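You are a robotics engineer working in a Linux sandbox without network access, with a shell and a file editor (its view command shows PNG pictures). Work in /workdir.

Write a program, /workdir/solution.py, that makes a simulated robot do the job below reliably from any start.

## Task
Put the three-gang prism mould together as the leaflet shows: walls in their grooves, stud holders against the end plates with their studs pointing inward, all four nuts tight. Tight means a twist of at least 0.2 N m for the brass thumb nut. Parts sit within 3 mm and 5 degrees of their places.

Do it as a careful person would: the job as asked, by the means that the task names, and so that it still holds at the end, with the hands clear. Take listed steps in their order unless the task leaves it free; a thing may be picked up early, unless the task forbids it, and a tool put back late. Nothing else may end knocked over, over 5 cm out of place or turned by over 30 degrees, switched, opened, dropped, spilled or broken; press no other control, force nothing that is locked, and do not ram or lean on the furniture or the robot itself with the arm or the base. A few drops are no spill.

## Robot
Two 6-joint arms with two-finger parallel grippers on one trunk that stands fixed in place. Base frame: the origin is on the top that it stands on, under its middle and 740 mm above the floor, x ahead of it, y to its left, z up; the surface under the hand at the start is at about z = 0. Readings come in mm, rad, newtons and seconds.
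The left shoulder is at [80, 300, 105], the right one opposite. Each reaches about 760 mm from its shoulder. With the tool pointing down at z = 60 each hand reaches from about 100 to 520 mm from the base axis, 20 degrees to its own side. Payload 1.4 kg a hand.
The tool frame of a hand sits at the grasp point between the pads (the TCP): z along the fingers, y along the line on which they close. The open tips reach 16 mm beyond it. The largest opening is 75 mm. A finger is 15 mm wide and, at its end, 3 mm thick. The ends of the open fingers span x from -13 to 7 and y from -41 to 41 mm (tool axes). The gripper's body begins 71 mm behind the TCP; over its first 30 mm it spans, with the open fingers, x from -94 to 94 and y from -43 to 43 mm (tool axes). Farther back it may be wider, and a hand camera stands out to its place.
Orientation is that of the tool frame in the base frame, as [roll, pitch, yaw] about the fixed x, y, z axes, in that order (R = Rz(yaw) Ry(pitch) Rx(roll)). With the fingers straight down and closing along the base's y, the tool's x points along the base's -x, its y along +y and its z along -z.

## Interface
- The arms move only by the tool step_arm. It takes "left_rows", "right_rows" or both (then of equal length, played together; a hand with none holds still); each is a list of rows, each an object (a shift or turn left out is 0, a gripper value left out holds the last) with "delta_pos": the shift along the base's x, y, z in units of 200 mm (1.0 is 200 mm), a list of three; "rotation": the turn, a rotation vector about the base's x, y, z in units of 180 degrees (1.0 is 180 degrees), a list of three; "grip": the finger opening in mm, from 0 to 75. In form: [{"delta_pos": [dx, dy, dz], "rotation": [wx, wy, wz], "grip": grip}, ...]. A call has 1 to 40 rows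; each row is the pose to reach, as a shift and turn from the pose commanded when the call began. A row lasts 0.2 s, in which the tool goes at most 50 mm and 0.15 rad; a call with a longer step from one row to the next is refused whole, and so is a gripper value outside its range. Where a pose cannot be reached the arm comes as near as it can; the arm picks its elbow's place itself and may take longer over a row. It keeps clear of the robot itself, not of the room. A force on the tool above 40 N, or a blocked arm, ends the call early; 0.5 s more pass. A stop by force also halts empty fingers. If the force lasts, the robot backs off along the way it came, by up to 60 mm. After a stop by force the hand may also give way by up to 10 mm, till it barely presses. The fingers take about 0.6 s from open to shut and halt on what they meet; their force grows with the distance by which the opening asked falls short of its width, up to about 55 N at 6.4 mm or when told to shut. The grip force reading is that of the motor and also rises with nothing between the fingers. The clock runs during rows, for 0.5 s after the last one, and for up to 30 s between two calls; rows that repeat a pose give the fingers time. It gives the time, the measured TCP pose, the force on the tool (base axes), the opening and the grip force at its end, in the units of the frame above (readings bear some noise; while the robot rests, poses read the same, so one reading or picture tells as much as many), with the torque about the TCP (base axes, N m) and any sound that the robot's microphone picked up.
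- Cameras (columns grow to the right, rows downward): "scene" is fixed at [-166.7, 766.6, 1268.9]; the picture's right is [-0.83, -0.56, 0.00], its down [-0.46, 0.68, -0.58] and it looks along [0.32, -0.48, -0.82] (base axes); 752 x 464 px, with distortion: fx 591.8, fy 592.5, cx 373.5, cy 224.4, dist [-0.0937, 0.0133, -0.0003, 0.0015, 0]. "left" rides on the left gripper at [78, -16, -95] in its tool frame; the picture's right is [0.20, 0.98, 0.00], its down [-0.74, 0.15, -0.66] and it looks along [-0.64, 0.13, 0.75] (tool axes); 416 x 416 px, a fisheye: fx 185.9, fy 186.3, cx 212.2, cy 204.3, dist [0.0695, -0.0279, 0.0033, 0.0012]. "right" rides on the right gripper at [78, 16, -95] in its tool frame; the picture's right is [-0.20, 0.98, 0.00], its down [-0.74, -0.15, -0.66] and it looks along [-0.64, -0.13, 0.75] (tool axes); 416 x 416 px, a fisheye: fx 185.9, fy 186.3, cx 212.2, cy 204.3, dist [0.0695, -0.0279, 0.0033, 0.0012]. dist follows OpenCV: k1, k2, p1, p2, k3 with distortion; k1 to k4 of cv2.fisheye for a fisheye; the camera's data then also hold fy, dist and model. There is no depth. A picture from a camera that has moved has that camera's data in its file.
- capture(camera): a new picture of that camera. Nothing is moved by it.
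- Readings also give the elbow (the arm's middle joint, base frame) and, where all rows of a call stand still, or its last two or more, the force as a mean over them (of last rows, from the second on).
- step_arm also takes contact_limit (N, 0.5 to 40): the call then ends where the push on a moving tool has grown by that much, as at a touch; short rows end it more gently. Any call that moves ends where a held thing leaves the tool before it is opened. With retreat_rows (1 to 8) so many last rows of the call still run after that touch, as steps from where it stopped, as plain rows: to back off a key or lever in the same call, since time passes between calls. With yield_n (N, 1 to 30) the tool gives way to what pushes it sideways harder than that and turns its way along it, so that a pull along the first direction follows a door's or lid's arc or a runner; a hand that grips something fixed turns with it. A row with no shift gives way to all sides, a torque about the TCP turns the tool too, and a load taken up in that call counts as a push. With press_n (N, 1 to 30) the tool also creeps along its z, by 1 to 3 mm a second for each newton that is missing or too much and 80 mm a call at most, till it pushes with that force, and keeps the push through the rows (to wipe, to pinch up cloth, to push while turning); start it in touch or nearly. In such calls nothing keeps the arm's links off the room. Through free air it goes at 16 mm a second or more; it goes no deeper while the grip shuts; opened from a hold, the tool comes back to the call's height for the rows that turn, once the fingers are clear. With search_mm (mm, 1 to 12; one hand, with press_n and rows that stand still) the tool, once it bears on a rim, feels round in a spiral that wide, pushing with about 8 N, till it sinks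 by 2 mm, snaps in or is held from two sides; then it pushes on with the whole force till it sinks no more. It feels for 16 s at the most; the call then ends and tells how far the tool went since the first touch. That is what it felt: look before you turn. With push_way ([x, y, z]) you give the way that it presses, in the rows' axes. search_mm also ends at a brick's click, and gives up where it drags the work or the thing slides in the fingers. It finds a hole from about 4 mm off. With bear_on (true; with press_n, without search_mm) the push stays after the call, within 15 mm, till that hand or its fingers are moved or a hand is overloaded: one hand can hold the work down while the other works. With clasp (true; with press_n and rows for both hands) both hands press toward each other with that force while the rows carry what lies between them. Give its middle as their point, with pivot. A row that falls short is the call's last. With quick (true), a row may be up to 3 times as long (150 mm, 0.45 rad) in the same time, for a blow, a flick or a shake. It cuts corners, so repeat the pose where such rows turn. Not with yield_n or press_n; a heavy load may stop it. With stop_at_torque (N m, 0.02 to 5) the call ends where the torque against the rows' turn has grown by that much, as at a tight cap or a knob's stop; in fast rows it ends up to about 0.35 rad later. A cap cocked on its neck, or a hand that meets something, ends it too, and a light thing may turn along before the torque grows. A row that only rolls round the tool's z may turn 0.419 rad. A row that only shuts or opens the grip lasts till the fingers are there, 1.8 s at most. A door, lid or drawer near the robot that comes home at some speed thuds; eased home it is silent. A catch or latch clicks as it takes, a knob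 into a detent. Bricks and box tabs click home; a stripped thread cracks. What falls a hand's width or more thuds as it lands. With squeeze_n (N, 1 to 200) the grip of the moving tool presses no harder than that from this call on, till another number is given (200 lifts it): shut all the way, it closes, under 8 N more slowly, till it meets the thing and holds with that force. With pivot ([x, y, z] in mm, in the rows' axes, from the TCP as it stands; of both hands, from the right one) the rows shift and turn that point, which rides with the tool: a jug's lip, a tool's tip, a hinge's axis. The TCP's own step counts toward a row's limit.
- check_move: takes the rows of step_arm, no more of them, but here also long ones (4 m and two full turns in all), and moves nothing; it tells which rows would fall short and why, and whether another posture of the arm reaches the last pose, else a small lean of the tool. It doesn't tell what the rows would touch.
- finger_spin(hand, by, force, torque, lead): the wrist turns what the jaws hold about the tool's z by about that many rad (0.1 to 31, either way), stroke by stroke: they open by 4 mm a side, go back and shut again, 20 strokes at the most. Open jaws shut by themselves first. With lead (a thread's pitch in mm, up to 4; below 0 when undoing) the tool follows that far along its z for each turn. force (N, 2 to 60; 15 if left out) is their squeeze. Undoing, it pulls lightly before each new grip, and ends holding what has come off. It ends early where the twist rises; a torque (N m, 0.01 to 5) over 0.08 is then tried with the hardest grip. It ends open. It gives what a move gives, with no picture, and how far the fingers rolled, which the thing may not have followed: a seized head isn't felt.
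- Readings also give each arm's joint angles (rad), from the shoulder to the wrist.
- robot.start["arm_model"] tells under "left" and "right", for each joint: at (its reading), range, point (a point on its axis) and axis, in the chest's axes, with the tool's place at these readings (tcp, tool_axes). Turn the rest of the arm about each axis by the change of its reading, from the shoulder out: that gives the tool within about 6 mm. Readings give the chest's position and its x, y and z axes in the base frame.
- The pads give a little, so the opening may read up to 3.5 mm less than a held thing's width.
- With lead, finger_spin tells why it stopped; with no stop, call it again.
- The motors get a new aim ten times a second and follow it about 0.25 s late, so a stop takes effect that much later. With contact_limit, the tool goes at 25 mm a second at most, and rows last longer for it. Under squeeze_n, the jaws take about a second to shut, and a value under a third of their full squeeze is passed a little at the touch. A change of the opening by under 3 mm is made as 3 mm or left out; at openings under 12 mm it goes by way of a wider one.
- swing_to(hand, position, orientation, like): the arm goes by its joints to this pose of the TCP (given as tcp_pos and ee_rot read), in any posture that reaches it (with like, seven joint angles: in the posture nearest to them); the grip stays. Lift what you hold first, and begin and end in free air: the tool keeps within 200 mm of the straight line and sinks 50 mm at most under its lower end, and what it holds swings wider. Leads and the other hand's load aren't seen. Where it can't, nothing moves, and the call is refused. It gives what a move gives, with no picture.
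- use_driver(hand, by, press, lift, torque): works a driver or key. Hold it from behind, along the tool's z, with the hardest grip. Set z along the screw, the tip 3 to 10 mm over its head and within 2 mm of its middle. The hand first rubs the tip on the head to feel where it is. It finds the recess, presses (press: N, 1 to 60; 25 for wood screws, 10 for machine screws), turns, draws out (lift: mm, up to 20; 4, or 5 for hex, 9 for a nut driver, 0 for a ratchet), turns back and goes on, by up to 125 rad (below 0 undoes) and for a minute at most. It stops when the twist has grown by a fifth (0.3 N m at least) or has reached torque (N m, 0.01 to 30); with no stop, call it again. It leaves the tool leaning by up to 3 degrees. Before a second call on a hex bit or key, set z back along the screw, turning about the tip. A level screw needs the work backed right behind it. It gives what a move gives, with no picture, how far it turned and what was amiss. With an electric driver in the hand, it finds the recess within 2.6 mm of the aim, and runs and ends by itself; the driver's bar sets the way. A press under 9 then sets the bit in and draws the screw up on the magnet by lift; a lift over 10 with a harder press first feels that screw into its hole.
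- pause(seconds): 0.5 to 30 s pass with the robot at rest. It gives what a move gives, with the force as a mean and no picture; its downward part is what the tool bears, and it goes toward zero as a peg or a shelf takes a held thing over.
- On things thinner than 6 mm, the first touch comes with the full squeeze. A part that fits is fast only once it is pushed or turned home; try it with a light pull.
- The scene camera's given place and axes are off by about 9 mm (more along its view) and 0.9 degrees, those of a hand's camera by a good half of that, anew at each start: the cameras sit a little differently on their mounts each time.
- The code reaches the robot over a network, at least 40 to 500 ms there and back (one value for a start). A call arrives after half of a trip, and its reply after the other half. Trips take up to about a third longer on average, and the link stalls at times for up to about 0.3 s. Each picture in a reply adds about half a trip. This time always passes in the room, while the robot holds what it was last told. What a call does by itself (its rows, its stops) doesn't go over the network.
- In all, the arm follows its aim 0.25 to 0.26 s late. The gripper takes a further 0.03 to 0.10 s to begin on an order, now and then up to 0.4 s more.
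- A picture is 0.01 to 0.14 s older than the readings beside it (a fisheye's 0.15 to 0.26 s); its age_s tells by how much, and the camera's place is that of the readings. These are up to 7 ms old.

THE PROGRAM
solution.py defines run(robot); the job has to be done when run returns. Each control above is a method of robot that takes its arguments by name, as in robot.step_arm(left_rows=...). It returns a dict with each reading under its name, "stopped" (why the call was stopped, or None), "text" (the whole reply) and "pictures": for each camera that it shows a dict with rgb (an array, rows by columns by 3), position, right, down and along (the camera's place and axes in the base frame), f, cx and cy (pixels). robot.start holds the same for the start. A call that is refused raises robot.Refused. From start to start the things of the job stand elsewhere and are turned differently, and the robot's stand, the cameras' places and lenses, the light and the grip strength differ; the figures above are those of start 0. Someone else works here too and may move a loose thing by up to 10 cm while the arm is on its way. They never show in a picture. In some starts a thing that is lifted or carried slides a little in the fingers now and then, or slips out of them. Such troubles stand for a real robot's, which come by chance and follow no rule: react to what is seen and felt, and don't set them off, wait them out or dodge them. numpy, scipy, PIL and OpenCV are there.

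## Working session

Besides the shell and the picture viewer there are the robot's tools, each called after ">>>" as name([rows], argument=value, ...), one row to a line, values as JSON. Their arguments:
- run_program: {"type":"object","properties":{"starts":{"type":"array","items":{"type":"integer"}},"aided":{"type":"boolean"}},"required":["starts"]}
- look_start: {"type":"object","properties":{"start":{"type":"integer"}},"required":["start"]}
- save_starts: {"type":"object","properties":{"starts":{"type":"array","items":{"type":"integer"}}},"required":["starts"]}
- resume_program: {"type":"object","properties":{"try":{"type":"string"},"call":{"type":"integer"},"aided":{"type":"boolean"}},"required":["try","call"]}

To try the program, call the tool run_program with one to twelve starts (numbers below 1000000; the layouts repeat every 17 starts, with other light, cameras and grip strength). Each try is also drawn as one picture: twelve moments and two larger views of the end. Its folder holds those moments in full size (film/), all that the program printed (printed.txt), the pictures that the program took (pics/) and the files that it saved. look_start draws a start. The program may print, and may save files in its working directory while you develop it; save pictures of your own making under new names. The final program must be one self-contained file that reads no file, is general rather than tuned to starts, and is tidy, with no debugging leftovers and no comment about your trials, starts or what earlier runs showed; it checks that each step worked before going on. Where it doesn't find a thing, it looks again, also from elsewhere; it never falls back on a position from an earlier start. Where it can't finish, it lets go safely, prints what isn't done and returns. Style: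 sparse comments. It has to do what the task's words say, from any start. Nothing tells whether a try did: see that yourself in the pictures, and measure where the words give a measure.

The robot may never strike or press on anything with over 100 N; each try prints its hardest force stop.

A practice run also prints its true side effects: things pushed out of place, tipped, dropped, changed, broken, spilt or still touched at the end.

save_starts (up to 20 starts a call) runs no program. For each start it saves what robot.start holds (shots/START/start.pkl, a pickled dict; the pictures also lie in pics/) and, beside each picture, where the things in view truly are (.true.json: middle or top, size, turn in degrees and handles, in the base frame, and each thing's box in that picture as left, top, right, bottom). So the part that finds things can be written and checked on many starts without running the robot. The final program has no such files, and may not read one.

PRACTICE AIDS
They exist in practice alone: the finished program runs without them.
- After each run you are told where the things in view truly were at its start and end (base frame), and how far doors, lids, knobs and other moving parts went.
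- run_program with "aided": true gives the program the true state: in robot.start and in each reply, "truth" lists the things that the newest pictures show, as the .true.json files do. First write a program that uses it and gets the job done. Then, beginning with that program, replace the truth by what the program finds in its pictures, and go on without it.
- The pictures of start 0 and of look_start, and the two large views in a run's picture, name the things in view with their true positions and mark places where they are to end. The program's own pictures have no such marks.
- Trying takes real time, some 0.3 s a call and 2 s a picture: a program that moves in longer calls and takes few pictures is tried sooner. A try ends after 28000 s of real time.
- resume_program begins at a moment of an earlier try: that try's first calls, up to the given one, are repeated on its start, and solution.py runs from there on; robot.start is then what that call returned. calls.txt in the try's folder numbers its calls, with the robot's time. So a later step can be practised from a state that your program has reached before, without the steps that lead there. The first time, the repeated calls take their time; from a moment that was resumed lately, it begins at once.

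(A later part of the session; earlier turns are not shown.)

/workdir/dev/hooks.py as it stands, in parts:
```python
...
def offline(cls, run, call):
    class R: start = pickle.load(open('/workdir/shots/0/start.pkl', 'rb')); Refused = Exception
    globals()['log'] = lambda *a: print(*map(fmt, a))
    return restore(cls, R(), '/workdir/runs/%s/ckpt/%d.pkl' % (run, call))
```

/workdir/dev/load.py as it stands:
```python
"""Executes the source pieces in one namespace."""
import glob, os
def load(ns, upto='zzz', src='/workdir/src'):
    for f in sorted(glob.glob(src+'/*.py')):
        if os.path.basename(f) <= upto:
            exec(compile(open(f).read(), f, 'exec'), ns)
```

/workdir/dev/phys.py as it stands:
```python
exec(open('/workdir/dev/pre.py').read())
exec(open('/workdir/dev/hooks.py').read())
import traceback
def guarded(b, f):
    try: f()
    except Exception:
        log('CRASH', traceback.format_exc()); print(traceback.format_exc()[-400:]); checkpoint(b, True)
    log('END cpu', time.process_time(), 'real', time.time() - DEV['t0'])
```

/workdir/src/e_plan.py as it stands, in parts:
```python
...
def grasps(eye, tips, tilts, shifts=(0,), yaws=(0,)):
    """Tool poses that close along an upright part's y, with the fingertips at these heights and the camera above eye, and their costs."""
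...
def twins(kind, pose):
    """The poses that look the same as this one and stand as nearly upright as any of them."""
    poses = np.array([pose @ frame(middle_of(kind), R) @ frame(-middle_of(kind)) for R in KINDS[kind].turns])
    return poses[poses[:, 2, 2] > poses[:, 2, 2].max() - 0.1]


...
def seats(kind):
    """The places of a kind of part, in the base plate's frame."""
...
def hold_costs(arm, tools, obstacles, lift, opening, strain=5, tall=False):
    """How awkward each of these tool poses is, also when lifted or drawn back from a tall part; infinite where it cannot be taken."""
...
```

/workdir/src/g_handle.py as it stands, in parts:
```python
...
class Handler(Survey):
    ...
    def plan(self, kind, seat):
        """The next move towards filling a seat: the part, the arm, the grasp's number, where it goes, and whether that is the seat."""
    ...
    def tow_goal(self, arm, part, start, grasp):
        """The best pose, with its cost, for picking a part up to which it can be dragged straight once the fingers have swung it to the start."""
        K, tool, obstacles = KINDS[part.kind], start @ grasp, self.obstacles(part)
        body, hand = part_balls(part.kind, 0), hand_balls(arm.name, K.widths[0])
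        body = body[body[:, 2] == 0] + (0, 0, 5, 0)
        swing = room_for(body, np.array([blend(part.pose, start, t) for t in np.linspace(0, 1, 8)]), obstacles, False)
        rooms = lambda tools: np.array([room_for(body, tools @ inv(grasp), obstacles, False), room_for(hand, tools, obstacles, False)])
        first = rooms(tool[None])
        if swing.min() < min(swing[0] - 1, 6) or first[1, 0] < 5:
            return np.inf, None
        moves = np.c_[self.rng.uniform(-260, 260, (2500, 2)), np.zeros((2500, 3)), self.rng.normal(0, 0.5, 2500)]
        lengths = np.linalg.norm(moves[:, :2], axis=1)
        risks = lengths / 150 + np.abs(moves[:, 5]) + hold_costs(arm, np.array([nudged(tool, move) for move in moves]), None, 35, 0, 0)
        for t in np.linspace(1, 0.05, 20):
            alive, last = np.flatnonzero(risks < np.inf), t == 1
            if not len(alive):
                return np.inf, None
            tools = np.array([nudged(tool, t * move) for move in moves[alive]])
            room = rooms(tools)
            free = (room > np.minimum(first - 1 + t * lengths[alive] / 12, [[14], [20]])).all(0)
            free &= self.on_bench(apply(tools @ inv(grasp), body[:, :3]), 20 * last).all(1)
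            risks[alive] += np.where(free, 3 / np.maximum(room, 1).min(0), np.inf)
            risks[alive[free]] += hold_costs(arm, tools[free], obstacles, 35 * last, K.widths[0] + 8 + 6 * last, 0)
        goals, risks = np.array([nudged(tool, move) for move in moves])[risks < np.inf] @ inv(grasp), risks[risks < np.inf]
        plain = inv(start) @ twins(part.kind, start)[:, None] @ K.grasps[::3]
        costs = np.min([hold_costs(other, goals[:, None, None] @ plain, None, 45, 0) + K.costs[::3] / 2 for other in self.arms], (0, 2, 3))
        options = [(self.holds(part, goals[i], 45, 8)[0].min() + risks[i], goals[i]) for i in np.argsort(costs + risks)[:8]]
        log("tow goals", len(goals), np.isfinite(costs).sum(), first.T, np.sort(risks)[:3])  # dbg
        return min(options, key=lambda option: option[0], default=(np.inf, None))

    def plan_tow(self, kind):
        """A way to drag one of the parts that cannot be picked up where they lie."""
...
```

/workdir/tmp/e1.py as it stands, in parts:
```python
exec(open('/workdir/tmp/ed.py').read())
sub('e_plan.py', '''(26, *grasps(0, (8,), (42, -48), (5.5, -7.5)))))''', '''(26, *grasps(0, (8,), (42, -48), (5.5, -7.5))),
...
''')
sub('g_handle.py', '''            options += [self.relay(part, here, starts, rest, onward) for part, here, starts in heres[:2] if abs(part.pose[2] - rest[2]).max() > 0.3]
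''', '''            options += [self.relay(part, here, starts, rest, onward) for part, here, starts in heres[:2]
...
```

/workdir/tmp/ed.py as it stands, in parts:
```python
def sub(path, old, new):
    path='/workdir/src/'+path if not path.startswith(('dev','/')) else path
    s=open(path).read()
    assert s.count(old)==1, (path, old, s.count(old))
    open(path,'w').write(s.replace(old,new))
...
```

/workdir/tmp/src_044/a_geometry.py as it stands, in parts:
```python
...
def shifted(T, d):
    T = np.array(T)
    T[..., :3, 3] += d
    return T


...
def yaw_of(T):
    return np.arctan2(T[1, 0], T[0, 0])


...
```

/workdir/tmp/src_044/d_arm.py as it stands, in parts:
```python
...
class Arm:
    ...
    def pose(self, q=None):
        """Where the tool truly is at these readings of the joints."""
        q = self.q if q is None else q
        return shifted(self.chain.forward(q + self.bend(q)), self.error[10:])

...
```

```bash
cd /workdir; cat dev/pre.py; cat dev/hooks.py; grep -E "PLAN|TROUBLE|TOWED|LOST|found|bench" runs/046_start103/log.txt | head -60
```

```text
import os; os.environ["OMP_NUM_THREADS"]=os.environ["OPENBLAS_NUM_THREADS"]="1"
import sys,pickle,time,glob,json; sys.path.insert(0,'/workdir/dev')
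from load import load; load(globals())
exec(open('/workdir/dev/viz.py').read())
np.set_printoptions(precision=2,suppress=True,linewidth=200)
def nominal(n):
    s=1 if n=='right' else -1
    al=unit(np.array([-.643,-.133*s,.7545])); ri=unit(np.array([-.203*s,.979,0])); ri=unit(ri-al*(al@ri))
    return frame((78,16*s,-95),np.stack([ri,np.cross(al,ri),al],1))
def readpose(o,n): return frame(o[n+'_tcp_pos'],Rotation.from_euler('xyz',o[n+'_ee_rot']).as_matrix())
def fit_mount(pics,n):
    p=dict(pics[0]); p['rgb']=np.mean([q['rgb'] for q in pics],0); v=View(p); v.pose=nominal(n)
    f=Fit([v],[(finger_shape(75),np.eye(4))],prior(4.5,.3),(0,0,0),seek=6)
    return inv(f.moved(np.eye(4)))@nominal(n),f
# development hooks: logging, annotated pictures, checkpoints
import os, pickle, time, re
cv2.setNumThreads(1)
np.set_printoptions(precision=2, suppress=True, linewidth=200, legacy='1.25')
DEV = dict(calls=0, t=0.0, n=0, t0=time.time(), trace=[])
def fmt(a): return '%.2f' % a if isinstance(a, (float, np.floating)) else str(a)
def log(*a):
    if a[0] == 'TROUBLE':
        DEV['troubles'] = DEV.get('troubles', 0) + 1
        if DEV['troubles'] > DEV.get('patience', 14): raise RuntimeError('too many troubles: %s' % a[1])
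    with open('log.txt', 'a') as f: print('[%d %.0fs]' % (DEV['calls'], DEV['t']), *map(fmt, a), file=f)
def pack(view):
    d = {k: v for k, v in vars(view).items() if k not in ('image', 'fields', 'rgb', 'mask', 'clear', 'cache', 'open', 'colours', 'ridges', 'tints')}
    d['rgb'] = cv2.imencode('.png', view.rgb)[1]; d['mask'] = cv2.imencode('.png', view.mask)[1]; d['clear'] = cv2.imencode('.png', view.clear)[1]; d['open'] = cv2.imencode('.png', view.open)[1]; return d
def unpack(d):
    v = View.__new__(View); vars(v).update(d); v.rgb = cv2.imdecode(d['rgb'], 1); v.mask = cv2.imdecode(d['mask'], 0); v.clear = cv2.imdecode(d.get('clear', d['mask']), 0); v.hand = d.get('hand', []); v.open = cv2.imdecode(d.get('open', d['mask']), 0)
    return v
def show(tag, view, *fits, parts=(), **extra):
    os.makedirs('dbg', exist_ok=True); DEV['n'] += 1
    name = 'dbg/%04d_%s' % (DEV['calls'], tag.replace(' ', '_'))
    while os.path.exists(name + '.jpg'): name += '+'
    im = up(view.rgb, 2)
    for f in fits:
        for k, e in enumerate(f.edges):
            if e.view is view: draw_fit(im, f, 2, k)
    draw_parts(im, view, list(parts), 2)
    label(im, name[4:] + ' ' + ' '.join('%.2f/%d' % (f.support, f.seen) for f in fits))
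    cv2.imwrite(name + '.jpg', im, [cv2.IMWRITE_JPEG_QUALITY, 88])
    pickle.dump(dict(view=pack(view), fits=[dict(f.args, nudge=f.nudge) for f in fits], **extra), open(name + '.pkl', 'wb'))
_fit_init = Fit.__init__
def _init(self, views, parts, spread, pivot, others=(), **kw):
    _fit_init(self, views, parts, spread, pivot, others, **kw)
    name = lambda s: next((k for k, v in SHAPES.items() if v is s), None)
    self.args = dict(parts=[(name(s), T) for s, T in parts], spread=spread, pivot=pivot, others=[(name(s), T) for s, T in others], kw=kw)
Fit.__init__ = _init
class Spy:
    def __init__(s, robot): s._r = robot; s.start = robot.start; s.Refused = robot.Refused
    def __getattr__(s, k):
        f = getattr(s._r, k)
        def call(**kw):
            o = f(**kw); DEV['calls'] += 1; DEV['t'] = o.get('t', DEV['t'])
            if o.get('truth'): DEV['truth'] = o['truth']
            if o.get('stopped'): log('STOPPED', o['stopped'])
            extra = [l for l in o.get('text', '').split('\n') if l and not re.match(r'(t:|left_|right_|chest |left joints|right joints|truth|picture|\[image)', l)]
            if extra and k != 'capture': log('TEXT', ' | '.join(extra)[:600])
            return o
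        return call
def checkpoint(job, views=False):
    r = job.robot; job.robot = None
    for a in job.arms: a.robot = None
    import copy
    state = dict(calls=DEV['calls'], arms=[{k: v for k, v in vars(a).items() if k not in ('chain', 'part', 'reply', 'view')} for a in job.arms],
                 holds=[job.parts.index(a.part) if a.part else None for a in job.arms],
                 parts=[{k: v for k, v in vars(p).items() if k != 'shape'} for p in job.parts],
                 model=DEV['model'], views=[pack(v) for v in job.views] if views else [], rest={k: v for k, v in vars(job).items() if k not in ('robot', 'arms', 'parts', 'base', 'leaflet', 'sightings', 'views')})
    os.makedirs('ckpt', exist_ok=True); pickle.dump(state, open('ckpt/%d.pkl' % DEV['calls'], 'wb'))
    job.robot = r
    for a in job.arms: a.robot = r
    log('CHECKPOINT', DEV['calls'])
def restore(cls, robot, path):
    st = pickle.load(open(path, 'rb')); robot.start = dict(robot.start, **st['model']); DEV['model'] = st['model']
    job = cls(robot); DEV['calls'] = st['calls']; job.unseen = []; vars(job).update(st['rest']); job.views = [unpack(d) for d in st.get('views', [])]
    for d in st['parts']:
        p = Part(d['kind'], d['pose']); vars(p).update(d); job.parts.append(p)
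    job.base = [p for p in job.parts if p.kind == 'base'][0]; job.leaflet = [p for p in job.parts if p.kind == 'leaflet'][0]
    for a, d, h in zip(job.arms, st['arms'], st['holds']):
        vars(a).update(d); a.robot = robot; a.view = View(pickle.load(open('/workdir/shots/0/start.pkl', 'rb'))['pictures'][a.name]); mask_hand(a.view, a.mount, 75); a.part = None if h is None else job.parts[h]; a.fence[2:] = job.fixtures[1:]
    for p in job.parts:
        if hasattr(p, 'tight'): p.fast = p.tight or p.kind == 'holder' and p.seat is not None; del p.tight
    return job
def remember(robot): DEV['model'] = {k: v for k, v in robot.start.items() if k not in ('pictures', 'truth', 'text')}
def truth_world(job, things):
    for k, T, t in truth_parts(things):
        if k == 'base' and T[1, 0] < 0: T = T @ frame(turn=Z * np.pi)
        job.parts.append(Part(k, T))
    job.base = [p for p in job.parts if p.kind == 'base'][0]
    job.parts.append(Part('leaflet', job.base.pose @ frame((0, -125, 0), Z * np.pi) @ frame(turn=X * 60 * DEG) @ frame((0, 150, 0))))

def resume(cls, robot, run, call):
    b = restore(cls, Spy(robot), '/workdir/runs/%s/ckpt/%d.pkl' % (run, call))
    for a in b.arms: a.note(robot.start)
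    return b
def refit(path, k=0, **kw):
    d = pickle.load(open(path, 'rb')); v = unpack(d['view']); f = d['fits'][k]; S = lambda l: [(SHAPES[n], T) for n, T in l]
    return v, Fit([v], S(f['parts']), f['spread'], f['pivot'], S(f['others']), **dict(f['kw'], **kw)), d
def offline(cls, run, call):
    class R: start = pickle.load(open('/workdir/shots/0/start.pkl', 'rb')); Refused = Exception
    globals()['log'] = lambda *a: print(*map(fmt, a))
    return restore(cls, R(), '/workdir/runs/%s/ckpt/%d.pkl' % (run, call))
[610 0s] PLAN holder 12.37 left [143.46 229.84   0.  ] [-0.67  0.   -0.74] [290. 360.   0.] False [  inf 12.37]
[611 1099s] TROUBLE there is no free way for the left hand
[614 1108s] PLAN holder 15.77 left [143.46 229.84   0.  ] [-0.67  0.   -0.74] [290. 360.   0.] False [  inf 15.77]
[624 1121s] TROUBLE there is no free way for the left hand
[634 1142s] PLAN holder 6.97 left [321.55 482.13   0.  ] [ 0.  0. -1.] [312.91 126.56  10.  ] True [6.97]
[678 1216s] PLAN bar 8.71 left [ 186.89 -182.01    0.  ] [ 0.41  0.   -0.91] [471.24 196.01  50.  ] True [ 8.71   inf 12.21]
[706 1264s] PLAN TOW bar 7.73 122.18 right [-45.29 -85.29   0.  ] [-61.85   0.    20.08] [ 0.31  0.   -0.95] 19 [  30.1  -121.52] -179.15 134.93
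[706 1264s] PLAN TOW bar 7.87 120.73 right [-45.29 -85.29   0.  ] [-76.63   0.    19.48] [ 0.1   0.   -0.99] 19 [  40.99 -121.06] 169.29 134.93
[706 1264s] PLAN TOW bar 8.16 120.92 right [-45.29 -85.29   0.  ] [-77.25   0.    19.87] [ 0.21  0.   -0.98] 19 [  37.11 -112.25] 162.32 134.93
[706 1264s] PLAN TOW bar 8.90 122.31 right [-45.29 -85.29   0.  ] [-61.25   0.    19.87] [ 0.21  0.   -0.98] 29 [  11.7  -127.79] 178.23 134.93
[708 1281s] TROUBLE there is no free way for the right hand
[708 1281s] PLAN TOW bar 8.00 127.21 right [-45.29 -85.29   0.  ] [-61.85   0.    20.08] [ 0.31  0.   -0.95] 19 [  -5.37 -110.01] 161.69 134.93
[708 1281s] PLAN TOW bar 8.10 123.41 right [-45.29 -85.29   0.  ] [-76.63   0.    19.48] [ 0.1   0.   -0.99] 19 [ -41.85 -145.1 ] -172.81 134.93
[708 1281s] PLAN TOW bar 8.89 119.76 right [-45.29 -85.29   0.  ] [-77.25   0.    19.87] [ 0.21  0.   -0.98] 19 [  39.9  -137.52] -178.89 134.93
[708 1281s] PLAN TOW bar 9.10 124.41 right [-45.29 -85.29   0.  ] [-60.63   0.    19.48] [ 0.1   0.   -0.99] 29 [ -52.08 -133.81] 164.30 134.93
[725 1321s] TOWED [-0.51 -0.33  0.16 -0.07  0.13 -0.26] [-0.6  3.   0.3] 29.60
[727 1324s] PLAN bar 9.17 right [  39.9  -137.52    0.  ] [-0.21  0.   -0.98] [326.75  72.63  50.  ] True [9.17]
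[770 1402s] PLAN nut 2.79 left [300.68 266.94   0.  ] [ 0.21  0.   -0.98] [438.77 234.03  60.  ] True [2.79 2.8  2.82 2.8 ]
[827 1499s] TROUBLE a thumb nut does not catch its thread
[840 1523s] PLAN nut 4.11 left [322.17 329.53   0.  ] [ 0.21  0.   -0.98] [438.77 234.03  60.  ] True [4.32 4.11 4.2  4.47]
[944 1726s] PLAN nut 5.20 left [345.21 409.75   0.  ] [ 0.41  0.   -0.91] [503.71 157.99  60.  ] True [5.24 5.28 5.2 ]
[972 1767s] TROUBLE a thumb nut is out of reach
[1092 1986s] PLAN nut 1.96 left [271.6 224.6   0. ] [ 0.  0. -1.] [294.28 110.65  60.  ] True [1.96 1.96]
[1183 2167s] PLAN nut 2.93 left [234.2  306.64   0.  ] [ 0.21  0.   -0.98] [359.22  34.6   60.  ] True [2.93]
```

```bash
cd /workdir; grep -E "PLAN|TROUBLE|TOWED|LOST|found|bench" runs/043_start103/log.txt | cut -c1-200 | head -70; cat dev/load.py; ls runs/043_start103/ckpt | sort -n | head
```

```text
[48 88s] bench 0.00 12 852 192
[52 96s] bench 10.00 12 912 168
[54 101s] bench 12.00 12 636 156
[57 108s] bench 12.00 492 636 228
[59 111s] bench 11.00 576 624 240
[61 114s] bench 11.00 588 624 240
[63 117s] bench 12.00 600 636 300
[67 126s] bench 6.00 612 576 384
[71 136s] bench 6.00 612 576 384
[76 151s] bench 4.00 612 588 396
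[81 170s] bench 4.00 612 588 408
[83 175s] bench 4.00 612 588 408
[85 182s] bench 4.00 612 588 408
[87 191s] bench 4.00 624 588 408
[90 198s] bench 4.00 624 588 408
[90 198s] found wall [541. 393.   0.]
[90 198s] found wall [490. 455.   0.]
[90 198s] found nut [271. 227.   0.]
[90 198s] found wall [714. 254.   0.]
[90 198s] found wall [563. 310.   0.]
[90 198s] found nut [346. 410.   0.]
[90 198s] found nut [301. 268.   0.]
[90 198s] found holder [143. 230.   0.]
[90 198s] found bar [ 181. -181.    0.]
[90 198s] found nut [233. 309.   0.]
[90 198s] found holder [243.   0.   8.]
[90 198s] found bar [-45. -85.   0.]
[90 198s] found end [691. 439.   0.]
[90 198s] found holder [107. -22.   8.]
[90 198s] found holder [198. -39.   8.]
[90 198s] found holder [152.  15.   8.]
[90 198s] found end [712. 514.   0.]
[90 198s] found holder [152. -79.   8.]
[90 198s] PLAN TOW end 9.46 19.41 left [712.15 513.95   0.  ] [84.9  -0.   38.82] [-0.81  0.   -0.59] 39 [479.48 537.99] -177.57 150.35
[90 198s] PLAN TOW end 10.50 19.80 left [712.15 513.95   0.  ] [68.9  -0.   38.82] [-0.81  0.   -0.59] 39 [476.21 528.85] -167.58 150.35
[90 198s] PLAN TOW end 10.86 19.83 left [712.15 513.95   0.  ] [84.9  -0.   38.82] [-0.81  0.   -0.59] 29 [473.86 548.29] -175.08 150.35
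[104 252s] TOWED [-0.67  0.47 -1.09  0.05  0.16  0.34] [ 3.2 -1.5  2. ] 13.90
[106 255s] PLAN end 5.22 left [479.48 537.99   0.  ] [-0.41  0.   -0.91] [471.24 196.01  10.  ] True [5.22  inf]
[132 292s] PLAN TOW end 6.82 24.44 left [690.63 439.3    0.  ] [84.9  -0.   38.82] [-0.81  0.   -0.59] 39 [455.92 680.33] 165.46 139.10
[132 292s] PLAN TOW end 7.97 29.04 left [690.63 439.3    0.  ] [68.9  -0.   38.82] [-0.81  0.   -0.59] 29 [497.65 694.87] 166.72 139.10
[132 292s] PLAN TOW end 8.98 14.26 left [690.63 439.3    0.  ] [84.17 -0.   39.73] [-0.74  0.   -0.67] 39 [463.87 650.37] 166.22 139.10
[147 332s] TOWED [ 1.31  2.66  1.21  0.84 -0.36 -0.25] [2.7 1.9 1.8] 13.90
[150 336s] PLAN end 9.35 left [463.87 650.37   0.  ] [-0.5   0.   -0.87] [320. 360.   0.] False [ inf 9.35]
[174 373s] PLAN end 1.48 left [324.45 367.06   0.  ] [ 0.1   0.   -0.99] [326.75  72.63  10.  ] True [1.48]
[203 416s] PLAN wall 5.16 left [491.5 457.3   0. ] [ 0.31  0.   -0.95] [447.7   77.28  10.  ] True [5.16 6.84 9.78  inf]
[235 463s] PLAN wall 6.70 left [545.36 396.05   0.  ] [ 0.41  0.   -0.91] [415.23 115.31  10.  ] True [6.7  9.22  inf]
[269 510s] PLAN wall 9.06 left [563.25 310.12   0.  ] [ 0.41  0.   -0.91] [382.76 153.33  10.  ] True [9.06  inf 9.49]
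[296 550s] PLAN TOW wall 2.47 13.98 left [719.05 253.03   0.  ] [64.46 -0.   29.73] [-0.74  0.   -0.67] 9 [571.99 329.63] 163.89 167.38
[296 550s] PLAN TOW wall 2.55 19.95 left [719.05 253.03   0.  ] [48.9  -0.   38.82] [-0.81  0.   -0.59] 9 [511.72 236.98] 126.90 167.38
[296 550s] PLAN TOW wall 2.68 10.30 left [719.05 253.03   0.  ] [68.17 -0.   39.73] [-0.74  0.   -0.67] 9 [534.68 227.64] 137.39 167.38
[296 550s] PLAN TOW wall 3.55 14.32 left [719.05 253.03   0.  ] [64.46 -0.   29.73] [-0.74  0.   -0.67] 19 [512.07 305.87] 119.22 167.38
[311 602s] TOWED [ 0.71 -1.56  1.17 -0.47 -0.09 -0.35] [ 1.1  1.5 -3. ] 9.90
[313 605s] PLAN wall 5.32 left [534.68 227.64   0.  ] [ 0.41  0.   -0.91] [350.29 191.35  10.  ] True [5.32]
[337 642s] PLAN holder 4.43 left [152.24  15.25   8.  ] [-0.31  0.   -0.95] [485.08 142.08  10.  ] True [4.43  inf  inf  inf  inf  inf]
[379 707s] PLAN holder 7.08 right [243.43   0.37   8.  ] [-0.21  0.   -0.98] [320. -30.   0.] False [ inf  inf  inf  inf  inf 7.08 7.12 7.3 ]
[404 756s] PLAN holder 2.34 left [320.56 -27.93   0.  ] [-0.21  0.   -0.98] [452.61 180.1   10.  ] True [2.34  inf  inf  inf  inf]
[443 823s] PLAN holder 6.52 left [196.12 -36.09   8.  ] [ 0.1   0.   -0.99] [290. 420.   0.] False [ inf  inf  inf  inf 6.52 7.16]
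[465 860s] PLAN holder 1.62 left [294.11 420.4    0.  ] [-0.1   0.   -0.99] [420.14 218.12  10.  ] True [1.62  inf  inf  inf]
[506 928s] PLAN holder 2.43 left [155.02 -78.2    8.  ] [ 0.1   0.   -0.99] [377.85  50.51  10.  ] True [2.43  inf  inf]
[548 998s] PLAN holder 9.56 left [107.6  -23.48   8.  ] [ 0.    0.21 -0.98] [260. 450.   0.] False [ inf  inf 9.56]
[572 1034s] PLAN holder 1.46 left [260.48 450.25   0.  ] [ 0.1   0.   -0.99] [345.38  88.54  10.  ] True [1.46  inf]
[610 1097s] bench 0.00 12 852 192
[612 1100s] bench -9.00 12 912 204
[614 1104s] bench -12.00 12 408 204
[616 1107s] bench -8.00 588 420 288
[618 1110s] bench -2.00 612 420 288
[620 1115s] bench -2.00 612 432 288
[622 1121s] bench -2.00 624 432 288
[624 1128s] bench -4.00 624 432 312
[626 1134s] bench -2.00 624 432 300
"""Executes the source pieces in one namespace."""
import glob, os
def load(ns, upto='zzz', src='/workdir/src'):
    for f in sorted(glob.glob(src+'/*.py')):
        if os.path.basename(f) <= upto:
            exec(compile(open(f).read(), f, 'exec'), ns)
90.pkl
106.pkl
132.pkl
150.pkl
174.pkl
203.pkl
235.pkl
269.pkl
296.pkl
313.pkl
```

```bash
cd /workdir; grep -E "PLAN|TROUBLE|TOWED|LOST|found|bench" runs/036_start52/log.txt | cut -c1-200 | head -50; diff <(cat tmp/src_043/*.py) <(cat src/*.py) | head -220
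```

```text
[48 96s] bench 9.00 12 900 180
[50 101s] bench 12.00 12 924 180
[54 113s] bench 12.00 480 924 192
[56 116s] bench 12.00 540 924 192
[58 119s] bench 12.00 540 924 192
[60 124s] bench 12.00 540 924 204
[65 137s] bench 12.00 540 564 204
[69 149s] bench 12.00 540 564 204
[73 160s] bench 12.00 600 564 216
[75 165s] bench 12.00 612 564 216
[77 172s] bench 12.00 612 564 300
[81 181s] bench 12.00 612 564 300
[83 187s] bench 12.00 624 564 300
[85 191s] bench 12.00 624 564 300
[89 201s] bench 9.00 624 576 360
[91 208s] bench 5.00 636 588 384
[95 219s] bench 5.00 636 588 384
[97 224s] bench 4.00 636 588 384
[97 224s] found wall [569. 310.   0.]
[97 224s] found wall [549. 397.   0.]
[97 224s] found nut [303. 266.   0.]
[97 224s] found nut [274. 225.   0.]
[97 224s] found holder [247.  -1.   8.]
[97 224s] found nut [236. 309.   0.]
[97 224s] found nut [347. 411.   0.]
[97 224s] found wall [717. 253.   0.]
[97 224s] found wall [494. 457.   0.]
[97 224s] found holder [146. 231.   0.]
[97 224s] found bar [ 184. -180.    0.]
[97 224s] found holder [106. -21.   8.]
[97 224s] found end [696. 441.   0.]
[97 224s] found end [717. 517.   0.]
[97 224s] found bar [-47. -86.   0.]
[97 224s] found holder [153. -78.   8.]
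[97 224s] found holder [152.  17.   8.]
[97 224s] found holder [199. -39.   8.]
[97 224s] bench 9.00 12 900 180
[99 258s] bench 10.00 12 912 192
[101 263s] bench 10.00 12 912 192
[103 267s] bench 9.00 564 900 204
[105 271s] bench 10.00 564 588 300
[107 277s] bench 9.00 612 588 300
[109 283s] bench 10.00 612 588 312
[111 288s] bench 10.00 612 588 312
[113 293s] bench 11.00 612 588 324
[115 297s] bench 11.00 612 588 324
[117 303s] bench 11.00 612 600 324
[122 319s] bench 11.00 612 564 312
[126 331s] bench 11.00 624 564 312
[127 337s] found wall [494. 457.   0.]
1088,1089c1088,1094
< # How the parts that may tumble can lie other than upright.
< ON_BACK = frame((0, 19.5, 4), 90 * DEG * X)
---
> def laid(kind, turn):
>     """A part's pose when it is turned by so many degrees from upright and rests with its middle over the origin."""
>     R = rot(turn * DEG)
>     return frame(-Z * ((corners_of(kind) - middle_of(kind)) @ R[2]).min(), R) @ frame(-middle_of(kind))
> 
> 
> ON_BACK = laid("holder", 90 * X)
1091c1096,1112
< LYING = dict(holder=(ON_BACK, ON_STUD))
---
> # The ways in which a part that has fallen over is put down on its way back to upright.
> LYING = dict({kind: [laid(kind, 90 * Y)] for kind in ("end", "wall", "bar", "nut")}, holder=[ON_BACK, ON_STUD])
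> # How far the hand keeps back from a part that stands on end, before and after it holds it.
> BACK = 50
> 
> 
> def on_end(kind, pose):
>     return np.ptp(corners_of(kind) @ pose[2, :3]) > 150
> 
> 
> def long_grasps(kind, rolls, gap, *layout):
>     """Grasps of a long part that lies rolled by these angles, which leave at least this gap between it and the hand's body."""
>     poses, costs = grasps(*layout)
>     poses, costs = np.concatenate([inv(laid(kind, roll * X)) @ poses for roll in rolls]), np.tile(costs, len(rolls))
>     body = hand_balls("left", 0)
>     clear = room_for(body[body[:, 3] > 0], poses, [(SHAPES[kind].boxes, np.eye(4))], False) > gap
>     return poses[clear], costs[clear]
1111a1133,1138
> def side_grasps():
>     """Grasps from above of a nut that lies on its rim."""
>     poses, costs = grasps(0, (4,), (-15, 0, 15), yaws=(0, 180))
>     return frame(2.5 * Z) @ inv(LYING["nut"][0]) @ poses, costs
> 
> 
1126,1127c1153,1157
< KINDS = dict(end=Kind("end plate", 0.70, 58, [180 * Y], (14, *grasps(76, (12, 21), TILTS, (0, -9, 9, -18, 18), (0, 180)))),
<              wall=Kind("wall", 0.57, 40, FLIPS, (10, *grasps(76, (12, 21), TILTS, (0, -9, 9, -18, 18)))),
---
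> STANDING = (76, (12, 21), TILTS, (0, -9, 9, -18, 18))
> FALLEN = (46, (2.5,), range(-24, 25, 6), (0, -8, 8), (0, 180))
> KINDS = dict(end=Kind("end plate", 0.70, 58, [180 * Y], (14, *long_grasps("end", [0], 1.5, *STANDING, (0, 180))),
>                       (40, *long_grasps("end", (90, -90), 10, *FALLEN))),
>              wall=Kind("wall", 0.57, 40, FLIPS, (10, *long_grasps("wall", [0], 1.5, *STANDING)), (40, *long_grasps("wall", [90], 10, *FALLEN))),
1128a1159
>                          (8, *grasps(0, (27,), (-48, 18, 24, 30, 36, 42), (0, -6, 6), (0, 180))),
1130c1161
<              bar=Kind("clamp bar", 0.40, 18, FLIPS, (30, *grasps(46, (2.5,), range(-24, 25, 6), (0, -8, 8)))),
---
>              bar=Kind("clamp bar", 0.40, 18, FLIPS, (30, *grasps(*FALLEN[:4])), (10, *long_grasps("bar", [90], 10, 46, (8,), *FALLEN[2:]))),
1132c1163,1164
<                       (26, *grasps(30, (10.5,), range(-36, -5, 6), (0, 3, 6)))))
---
>                       (26, *grasps(30, (10.5,), range(-36, -5, 6), (0, 3, 6))), (26, *grasps(0, (8,), (42, -48), (5.5, -7.5))),
>                       (26, *side_grasps())))
1134c1166
< TOWS = {kind: grasps(30, tips, range(-60, 61, 6), (0, -40, 40, -60, 60, -76, 76), (0, 180))
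---
> TOWS = {kind: long_grasps(kind, [0], 1.5, 30, tips, range(-60, 61, 6), (0, -40, 40, -60, 60, -76, 76), (0, 180))
1162,1164c1194,1196
< def hold_costs(arm, tools, obstacles, lift, opening, strain=5):
<     """How awkward each of these tool poses is, also when lifted; infinite where it cannot be taken."""
<     stack = np.stack([tools, shifted(tools, Z * lift)])
---
> def hold_costs(arm, tools, obstacles, lift, opening, strain=5, tall=False):
>     """How awkward each of these tool poses is, also when lifted or drawn back from a tall part; infinite where it cannot be taken."""
>     stack = np.stack([tools, shifted(tools, Z * lift)] + [shifted(tools @ frame(-BACK * Z), 12 * Z)] * bool(tall))
1173,1174c1205,1206
<             clear = np.minimum(clear, arm.elbow_room(q[0, good]) + 6)
<             costs[good] += np.where(clear > 1.2, 3 / np.maximum(clear, 1.2), np.inf)
---
>             clear = np.minimum(clear, arm.elbow_room(q[2 if tall else 0, good]) + 6)
>             costs[good] += np.where(clear > 1.2, (100 if tall else 3) / np.maximum(clear, 1.2), np.inf)
1510c1542,1543
<             options.append((sum(s.max() for s in sums), yaw, [12 * s.argmax() + 12 for s in sums]))
---
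>             step = sum(np.take(s, s.argmax() + np.array([-3, 0, 3]), mode="clip") @ (-1, 2, -1) for s in sums)
>             options.append((step, yaw, [12 * s.argmax() + 12 for s in sums]))
1586,1587c1619,1620
<     def rested(self, kind, T):
<         """The pose near this one in which the part rests on what is under it."""
---
>     def rested(self, kind, T, within=6):
>         """The pose near this one in which the part rests on what is under it, and level if it is so within these degrees."""
1589c1622
<         ups = [R @ rot(-X * rest * DEG) @ up for rest in RESTS[kind] for up in (Z, -Z)] + [R @ X, -R @ X] * (kind in ("holder", "nut"))
---
>         ups = [R @ rot(-X * rest * DEG) @ up for rest in RESTS[kind] for up in (Z, -Z)] + [R @ X, -R @ X]
1591c1624
<         if up[2] > np.cos(6 * DEG):
---
>         if up[2] > np.cos(within * DEG):
1617c1650,1655
<         return merit @ seen / seen.sum(), seen.sum(), nudged(frame(centre), nudge) @ frame(-centre) @ T
---
>         result = merit @ seen / seen.sum(), seen.sum(), nudged(frame(centre), nudge) @ frame(-centre) @ T
>         if lean > 1 and result[0] > 0.4:
>             level = self.rested(kind, result[2], 50)
>             if np.linalg.norm(gap(level, result[2])[3:]) > 6 * DEG:
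>                 return max(result, self.weigh(kind, level, views, others), key=lambda entry: entry[0])
>         return result
1738,1739c1776,1779
< def height_over(kind, pose, tool):
<     """How far the tool must rise for its fingertips to be well over the part."""
---
> def way_out(kind, pose, tool, clear=0):
>     """The shift that takes the fingertips well over a part, or back from one that stands on end."""
>     if on_end(kind, pose):
>         return -BACK * tool[:3, 2]
1741c1781
<     return apply(pose, corners_of(kind))[:, 2].max() - tips + 11
---
>     return Z * (apply(pose, corners_of(kind))[:, 2].max() - tips + 11 + clear)
1789c1829
<             if fit.support > 0.6 and fit.seen > 15:
---
>             if fit.support > 0.6 and fit.seen > 15 and abs((fit.moved(last) - part.pose)[2, 3]) < 12:
1797c1837
<         over = Z * (height_over(part.kind, planned, planned @ grasp) + 20 * sunk)
---
>         over = way_out(part.kind, planned, planned @ grasp, 20 * sunk)
1850c1890
<             self.lift(arm, height_over(part.kind, goal, arm.pose()) + 5)
---
>             self.lift(arm, way_out(part.kind, goal, arm.pose(), 5)[2])
1994c2034
<         part, rise = arm.part, height_over(arm.part.kind, arm.pose() @ arm.held, arm.pose())
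---
>         part, held, away = arm.part, arm.held, way_out(arm.part.kind, arm.pose() @ arm.held, arm.pose(), clear)
1997,1998c2037,2044
<         arm.grip(arm.width + spare)
<         self.lift(arm, rise + clear)
---
>         if on_end(part.kind, pose):
>             log("on end", gap(pose, arm.pose() @ held) / (1, 1, 1, DEG, DEG, DEG))  # dbg
>             self.reach(arm, shifted(pose, Z * (arm.pose() @ held - pose)[2, 3]) @ inv(held), tries=2)
>             arm.grip(np.minimum(arm.width + np.array([-3, 0, 3, 10, 30]), 75))
>             self.reach(arm, shifted(arm.pose(), away), 40, tries=1)
>         else:
>             arm.grip(arm.width + spare)
>             self.lift(arm, away[2])
2019c2065,2066
<         return poses, np.array([hold_costs(arm, poses[:, None] @ K.grasps, self.obstacles(part), lift, K.widths + spare, strain) for arm in self.arms])
---
>         tools, tall = poses[:, None] @ K.grasps, on_end(part.kind, pose)
>         return poses, np.array([hold_costs(arm, tools, self.obstacles(part), lift, K.widths + spare, strain, tall) for arm in self.arms])
2054c2101
<         feet = np.c_[feet, np.zeros(len(feet))][feet[:, 2] < 1][::3]
---
>         feet = np.c_[feet, np.full(len(feet), 60 * on_end(part.kind, rest))][feet[:, 2] < 1][::3]
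2063c2110,2111
<             return [np.array([cost + hold_costs(arm, poses @ grasp, obstacles, 45, opening) for cost, arm, grasp, opening in leg]) for leg in legs]
---
>             return [np.array([cost + hold_costs(arm, poses @ grasp, obstacles, 45, opening, tall=tall) for cost, arm, grasp, opening in leg])
>                     for leg in legs]
2065c2113
<         spots = self.spots(part, rest)
---
>         spots, tall = self.spots(part, rest), on_end(part.kind, rest)
2105c2153,2154
<             options += [self.relay(part, here, starts, rest, onward) for part, here, starts in heres[:2] if abs(part.pose[2] - rest[2]).max() > 0.3]
---
>             options += [self.relay(part, here, starts, rest, onward) for part, here, starts in heres[:2]
>                         if kind == "nut" or abs(part.pose[2] - rest[2]).max() > 0.3]
2367c2416,2417
<         a, g = np.unravel_index(np.argmax(spans - K.costs + self.setbacks * self.rng.random(spans.shape) * (spans > 1)), spans.shape)
---
>         worth = np.where(spans < 0.5, -np.inf, spans - K.costs + self.setbacks * self.rng.random(spans.shape))
>         a, g = np.unravel_index(np.argmax(worth), spans.shape)
```

```bash
cd /workdir; cat > tmp/w12.py <<'EOF'
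import sys
exec(open('/workdir/dev/phys.py').read())
run, call = sys.argv[1], int(sys.argv[2])
for dx in eval(sys.argv[3]):
    b = offline(Job, run, call)
    log0=log; globals()['log']=lambda *a: print(*map(fmt,a)) if a[0].startswith('PLAN') else 0
    ends=[p for p in b.parts if p.kind=='end']
    for p in ends: p.pose=shifted(p.pose,(dx,dx*0.4,0))
    print('== dx',dx,[p.pose[:2,3].round() for p in ends], b.top[1].ravel(), yaw_of(b.top[0])/DEG)
    for rep in range(6):
        ps=[p for p in b.parts if p.kind=='end' and p.seat is None]
        if not ps: print('ALL'); break
        m=b.plan('end', seats('end')[0])
        if m: b.parts.remove(m[0]); continue
        m=b.plan_tow('end')
        if not m: print('NO TOW'); continue
        m[1].pose=m[-1]
EOF
(python3 tmp/w12.py 043_start103 90 "(0,5)" > tmp/a.out 2>&1 &); python3 tmp/w12.py 036_start52 97 "(0,-5)" | cut -c1-170; sleep 20; cut -c1-170 tmp/a.out; grep -E "PLAN|TROUBLE" runs/043_start86/log.txt | head -8 | cut -c1-170;  grep -E "PLAN|TROUBLE" runs/042_start69/log.txt | head -8| cut -c1-170; grep -E "PLAN|TROUBLE" runs/03[78]_start52/log.txt | head -8| cut -c1-200
```

```text
== dx 0 [array([696., 441.]), array([717., 517.])] [-636 -384  588  370] -134.9421864179913
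PLAN TOW end 10.21 19.83 left [717.1  517.17   0.  ] [84.9  -0.   38.82] [-0.81  0.   -0.59] 39 [470.8  545.02] 173.47 150.54
PLAN TOW end 11.43 20.16 left [717.1  517.17   0.  ] [84.9  -0.   38.82] [-0.81  0.   -0.59] 29 [475.76 547.84] -157.58 150.54
PLAN TOW end 11.50 19.62 left [717.1  517.17   0.  ] [68.9  -0.   38.82] [-0.81  0.   -0.59] 39 [466.39 556.67] -178.21 150.54
PLAN end 5.25 left [470.8  545.02   0.  ] [-0.41  0.   -0.91] [474.24 195.74  10.  ] True [5.25  inf]
NO TOW
NO TOW
NO TOW
NO TOW
== dx -5 [array([691., 439.]), array([712., 515.])] [-636 -384  588  370] -134.9421864179913
PLAN TOW end 9.41 19.80 left [712.1  515.17   0.  ] [84.9  -0.   38.82] [-0.81  0.   -0.59] 39 [465.8  543.02] 173.47 150.54
PLAN TOW end 10.45 20.07 left [712.1  515.17   0.  ] [68.9  -0.   38.82] [-0.81  0.   -0.59] 39 [488.76 547.04] -169.67 150.54
PLAN TOW end 10.79 19.88 left [712.1  515.17   0.  ] [84.9  -0.   38.82] [-0.81  0.   -0.59] 29 [478.44 536.55] 179.72 150.54
PLAN TOW end 11.92 20.15 left [712.1  515.17   0.  ] [48.9  -0.   38.82] [-0.81  0.   -0.59] 39 [467.24 547.86] 174.14 150.54
PLAN end 5.20 left [465.8  543.02   0.  ] [-0.31  0.   -0.95] [474.24 195.74  10.  ] True [5.2 inf]
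NO TOW
NO TOW
NO TOW
NO TOW
== dx 0 [array([691., 439.]), array([712., 514.])] [-624 -408  588  370] -134.2297046645583
PLAN TOW end 9.46 19.40 left [712.15 513.95   0.  ] [84.9  -0.   38.82] [-0.81  0.   -0.59] 39 [479.04 534.24] -178.59 150.35
PLAN TOW end 10.50 19.51 left [712.15 513.95   0.  ] [68.9  -0.   38.82] [-0.81  0.   -0.59] 39 [470.5  551.74] -177.09 150.35
PLAN TOW end 10.86 19.99 left [712.15 513.95   0.  ] [84.9  -0.   38.82] [-0.81  0.   -0.59] 29 [463.87 545.28] 175.20 150.35
PLAN end 5.22 left [479.04 534.24   0.  ] [-0.41  0.   -0.91] [471.24 196.01  10.  ] True [5.22  inf]
NO TOW
NO TOW
NO TOW
NO TOW
== dx 5 [array([696., 441.]), array([717., 516.])] [-624 -408  588  370] -134.2297046645583
PLAN TOW end 10.26 19.50 left [717.15 515.95   0.  ] [84.9  -0.   38.82] [-0.81  0.   -0.59] 39 [484.04 536.24] -178.59 150.35
PLAN TOW end 11.49 20.07 left [717.15 515.95   0.  ] [84.9  -0.   38.82] [-0.81  0.   -0.59] 29 [493.29 532.69] -163.89 150.35
PLAN TOW end 11.55 19.78 left [717.15 515.95   0.  ] [68.9  -0.   38.82] [-0.81  0.   -0.59] 39 [468.57 550.48] 176.35 150.35
PLAN end 5.29 left [484.04 536.24   0.  ] [-0.41  0.   -0.91] [471.24 196.01  10.  ] True [5.29  inf]
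NO TOW
NO TOW
NO TOW
NO TOW
[80 160s] PLAN TOW end 10.40 19.50 left [717.83 514.75   0.  ] [-84.9    0.    38.82] [ 0.81  0.   -0.59] 39 [486.68 538.06] 5.41 -30.52
[80 160s] PLAN TOW end 11.75 19.76 left [717.83 514.75   0.  ] [-68.9    0.    38.82] [ 0.81  0.   -0.59] 39 [478.32 553.23] 4.28 -30.52
[96 218s] PLAN end 8.77 left [486.68 538.06   0.  ] [ 0.41  0.   -0.91] [290. 390.   0.] False [ inf  inf 8.77]
[101 224s] PLAN end 5.22 left [487.63 534.09   0.  ] [-0.41  0.   -0.91] [474.5  194.29  10.  ] True [5.22  inf]
[130 265s] PLAN TOW end 7.69 23.97 left [695.88 438.96   0.  ] [84.9  -0.   38.82] [-0.81  0.   -0.59] 39 [457.86 676.18] 167.89 137.82
[130 265s] PLAN TOW end 10.27 15.92 left [695.88 438.96   0.  ] [84.17 -0.   39.73] [-0.74  0.   -0.67] 39 [467.98 616.95] 151.24 137.82
[147 303s] PLAN end 9.50 left [467.98 616.95   0.  ] [-0.59  0.   -0.81] [260. 390.   0.] False [inf 9.5]
[171 342s] PLAN end 1.45 left [257.57 389.82   0.  ] [ 0.1   0.   -0.99] [328.74  72.4   10.  ] True [1.45]
runs/038_start52/log.txt:[97 0s] PLAN TOW end 7.66 left [695.8  441.02   0.  ] [84.9  -0.   38.82] [-0.81  0.   -0.59] 39 None
runs/038_start52/log.txt:[97 0s] PLAN TOW end 8.51 left [695.8  441.02   0.  ] [84.9  -0.   38.82] [-0.81  0.   -0.59] 29 (array([484.71, 573.3 ]), 155.5600794728955, 138.42020004232143)
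runs/038_start52/log.txt:[117 260s] PLAN end 9.47 left [484.71 573.3    0.  ] [-0.41  0.   -0.91] [260. 390.   0.] False [10.85   inf  9.47]
runs/038_start52/log.txt:[141 302s] PLAN end 3.45 left [262.56 395.5    0.  ] [-0.21  0.   -0.98] [474.24 195.74  10.  ] True [3.45  inf]
runs/038_start52/log.txt:[165 346s] PLAN TOW end 10.21 left [717.1  517.17   0.  ] [84.9  -0.   38.82] [-0.81  0.   -0.59] 39 (array([467.88, 516.18]), -169.16473860928886, 150.53971573202602)
runs/038_start52/log.txt:[186 385s] PLAN end 6.84 left [467.88 516.18   0.  ] [-0.31  0.   -0.95] [290. 390.   0.] False [ inf 6.84]
runs/038_start52/log.txt:[212 426s] PLAN end 1.49 left [288.69 388.91   0.  ] [ 0.1   0.   -0.99] [329.29  72.9   10.  ] True [1.49]
runs/038_start52/log.txt:[239 473s] PLAN wall 5.55 left [494.28 457.31   0.  ] [ 0.31  0.   -0.95] [450.25  77.1   10.  ] True [ 5.55  7.99 10.94   inf]grep: runs/042_start69/log.txt: No such file or directory
```

```bash
cd /workdir; sed -i "s#def load(ns, upto='zzz', src='/workdir/src'):#def load(ns, upto='zzz', src=os.environ.get('SRC','/workdir/src')):#" dev/load.py
cat > tmp/w13.py <<'EOF'
import sys
exec(open('/workdir/dev/phys.py').read())
b = offline(Job, '043_start103', 132)
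print(len(TOWS['end'][0]))
for i in range(2):
    m=b.plan_tow('end'); print(bool(m))
EOF
(SRC=/workdir/tmp/src_043 python3 tmp/w13.py > tmp/a.out 2>&1 &); python3 tmp/w13.py | cut -c1-170; sleep 10; echo OLD; cut -c1-170 tmp/a.out
```

```text
410
tow goals 85 85 [[30.    7.13]] [18.61 18.62 18.7 ]
tow goals 2 2 [[30.   20.14]] [20.27 21.83]
tow goals 50 50 [[29.06 11.16]] [19.05 19.11 19.12]
tow goals 121 121 [[30.    7.16]] [10.02 10.05 10.07]
tow goals 6 6 [[30.   18.66]] [19.86 20.13 21.  ]
False
tow goals 95 95 [[30.    7.13]] [18.57 18.58 18.61]
tow goals 4 4 [[30.   20.14]] [19.15 19.41 19.42]
tow goals 43 43 [[29.06 11.16]] [19.04 19.08 19.2 ]
tow goals 114 114 [[30.    7.16]] [10.04 10.07 10.09]
tow goals 4 4 [[30.   18.66]] [20.25 20.69 21.13]
False
OLD
546
tow goals 94 12 [[30.    7.13]] [18.59 18.61 18.67]
PLAN TOW end 6.82 22.27 left [690.63 439.3    0.  ] [84.9  -0.   38.82] [-0.81  0.   -0.59] 39 [462.11 634.35] 162.32 139.10
tow goals 4 0 [[30.   20.14]] [18.76 19.33 20.95]
tow goals 42 4 [[29.06 11.16]] [19.05 19.12 19.13]
PLAN TOW end 7.97 28.84 left [690.63 439.3    0.  ] [68.9  -0.   38.82] [-0.81  0.   -0.59] 29 [458.75 725.33] 170.15 139.10
tow goals 108 21 [[30.    7.16]] [10.03 10.05 10.08]
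PLAN TOW end 8.98 14.03 left [690.63 439.3    0.  ] [84.17 -0.   39.73] [-0.74  0.   -0.67] 39 [473.49 643.2 ] 161.88 139.10
tow goals 1 0 [[30.   20.68]] [15.47]
tow goals 6 0 [[30.   18.66]] [20.27 20.47 21.33]
True
tow goals 92 11 [[30.    7.13]] [18.58 18.59 18.59]
PLAN TOW end 6.82 23.25 left [690.63 439.3    0.  ] [84.9  -0.   38.82] [-0.81  0.   -0.59] 39 [481.48 641.59] 162.55 139.10
tow goals 4 0 [[30.   20.14]] [19.02 19.25 19.79]
tow goals 46 5 [[29.06 11.16]] [19.12 19.13 19.17]
PLAN TOW end 7.97 28.63 left [690.63 439.3    0.  ] [68.9  -0.   38.82] [-0.81  0.   -0.59] 29 [447.63 730.96] 172.40 139.10
tow goals 108 12 [[30.    7.16]] [10.03 10.05 10.07]
PLAN TOW end 8.98 14.31 left [690.63 439.3    0.  ] [84.17 -0.   39.73] [-0.74  0.   -0.67] 39 [517.63 581.62] 155.57 139.10
tow goals 6 0 [[30.   18.66]] [20.7  20.83 21.82]
True
```

```bash
cd /workdir; cat tmp/ed.py; python3 - <<'EOF'
exec(open('/workdir/tmp/ed.py').read())
sub('g_handle.py','''        plain = inv(start) @ twins(part.kind, start)[:, None] @ K.grasps[::3]
        costs = np.min([hold_costs(other, goals[:, None, None] @ plain, None, 45, 0) + K.costs[::3] / 2 for other in self.arms], (0, 2, 3))
''','''        some = np.flatnonzero(K.seating)[::3]
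        plain = inv(start) @ twins(part.kind, start)[:, None] @ K.grasps[some]
        costs = np.min([hold_costs(other, goals[:, None, None] @ plain, None, 45, 0) + K.costs[some] / 2 for other in self.arms], (0, 2, 3))
''')
EOF
(python3 tmp/w12.py 043_start103 90 "(0,10)" > tmp/a.out 2>&1 &); python3 tmp/w12.py 036_start52 97 "(0,10)" | cut -c1-170; sleep 20; cut -c1-170 tmp/a.out
```

```text
def sub(path, old, new):
    path='/workdir/src/'+path if not path.startswith(('dev','/')) else path
    s=open(path).read()
    assert s.count(old)==1, (path, old, s.count(old))
    open(path,'w').write(s.replace(old,new))
def between(path, a, b, new):
    path='/workdir/src/'+path
    s=open(path).read(); i=s.index(a); j=s.index(b,i+1)
    open(path,'w').write(s[:i]+new+s[j:])
== dx 0 [array([696., 441.]), array([717., 517.])] [-636 -384  588  370] -134.9421864179913
PLAN TOW end 10.21 19.83 left [717.1  517.17   0.  ] [84.9  -0.   38.82] [-0.81  0.   -0.59] 39 [470.8  545.02] 173.47 150.54
PLAN TOW end 11.43 20.16 left [717.1  517.17   0.  ] [84.9  -0.   38.82] [-0.81  0.   -0.59] 29 [475.76 547.84] -157.58 150.54
PLAN TOW end 11.50 19.62 left [717.1  517.17   0.  ] [68.9  -0.   38.82] [-0.81  0.   -0.59] 39 [466.39 556.67] -178.21 150.54
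PLAN end 5.25 left [470.8  545.02   0.  ] [-0.41  0.   -0.91] [474.24 195.74  10.  ] True [5.25  inf]
PLAN TOW end 7.66 26.30 left [695.8  441.02   0.  ] [84.9  -0.   38.82] [-0.81  0.   -0.59] 39 [461.98 690.18] 170.31 138.42
PLAN TOW end 10.29 16.21 left [695.8  441.02   0.  ] [84.17 -0.   39.73] [-0.74  0.   -0.67] 39 [482.39 650.11] 161.68 138.42
PLAN end 12.71 left [482.39 650.11   0.  ] [-0.67  0.   -0.74] [260. 480.   0.] False [  inf 12.71]
ALL
== dx 10 [array([706., 445.]), array([727., 521.])] [-636 -384  588  370] -134.9421864179913
PLAN TOW end 10.87 28.49 left [705.8  445.02   0.  ] [68.9  -0.   38.82] [-0.81  0.   -0.59] 29 [525.99 586.12] 147.87 138.42
PLAN TOW end 12.20 20.05 left [727.1  521.17   0.  ] [84.9  -0.   38.82] [-0.81  0.   -0.59] 39 [484.46 522.03] -179.37 150.54
PLAN end 5.23 left [484.46 522.03   0.  ] [-0.41  0.   -0.91] [474.24 195.74  10.  ] True [5.23  inf]
PLAN TOW end 8.63 22.41 left [705.8  445.02   0.  ] [84.9  -0.   38.82] [-0.81  0.   -0.59] 39 [483.11 576.57] 156.85 138.42
PLAN TOW end 10.87 25.11 left [705.8  445.02   0.  ] [68.9  -0.   38.82] [-0.81  0.   -0.59] 29 [472.11 652.68] 166.60 138.42
PLAN TOW end 11.83 13.97 left [705.8  445.02   0.  ] [84.17 -0.   39.73] [-0.74  0.   -0.67] 39 [464.66 584.21] 150.05 138.42
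PLAN end 9.68 left [464.66 584.21   0.  ] [-0.41  0.   -0.91] [290. 390.   0.] False [11.12  9.68]
ALL
== dx 0 [array([691., 439.]), array([712., 514.])] [-624 -408  588  370] -134.2297046645583
PLAN TOW end 9.46 19.40 left [712.15 513.95   0.  ] [84.9  -0.   38.82] [-0.81  0.   -0.59] 39 [479.04 534.24] -178.59 150.35
PLAN TOW end 10.50 19.51 left [712.15 513.95   0.  ] [68.9  -0.   38.82] [-0.81  0.   -0.59] 39 [470.5  551.74] -177.09 150.35
PLAN TOW end 10.86 19.99 left [712.15 513.95   0.  ] [84.9  -0.   38.82] [-0.81  0.   -0.59] 29 [463.87 545.28] 175.20 150.35
PLAN end 5.22 left [479.04 534.24   0.  ] [-0.41  0.   -0.91] [471.24 196.01  10.  ] True [5.22  inf]
PLAN TOW end 6.82 25.92 left [690.63 439.3    0.  ] [84.9  -0.   38.82] [-0.81  0.   -0.59] 39 [483.02 648.87] 159.56 139.10
PLAN TOW end 8.98 15.79 left [690.63 439.3    0.  ] [84.17 -0.   39.73] [-0.74  0.   -0.67] 39 [480.07 631.78] 159.10 139.10
PLAN end 11.92 left [480.07 631.78   0.  ] [-0.59  0.   -0.81] [290. 360.   0.] False [  inf 11.92]
ALL
== dx 10 [array([701., 443.]), array([722., 518.])] [-624 -408  588  370] -134.2297046645583
PLAN TOW end 9.71 25.05 left [700.63 443.3    0.  ] [68.9  -0.   38.82] [-0.81  0.   -0.59] 29 [509.19 593.75] 153.44 139.10
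PLAN TOW end 12.23 19.87 left [722.15 517.95   0.  ] [68.9  -0.   38.82] [-0.81  0.   -0.59] 39 [479.21 532.83] 177.78 150.35
PLAN end 5.23 left [479.21 532.83   0.  ] [-0.41  0.   -0.91] [471.24 196.01  10.  ] True [5.23  inf]
PLAN TOW end 7.81 22.15 left [700.63 443.3    0.  ] [84.9  -0.   38.82] [-0.81  0.   -0.59] 39 [460.76 589.51] 153.79 139.10
PLAN TOW end 9.71 24.52 left [700.63 443.3    0.  ] [68.9  -0.   38.82] [-0.81  0.   -0.59] 29 [473.43 651.36] 163.97 139.10
PLAN TOW end 10.65 13.21 left [700.63 443.3    0.  ] [84.17 -0.   39.73] [-0.74  0.   -0.67] 39 [482.58 592.74] 158.23 139.10
PLAN end 9.73 left [482.58 592.74   0.  ] [-0.41  0.   -0.91] [290. 390.   0.] False [17.1   9.73]
ALL
```

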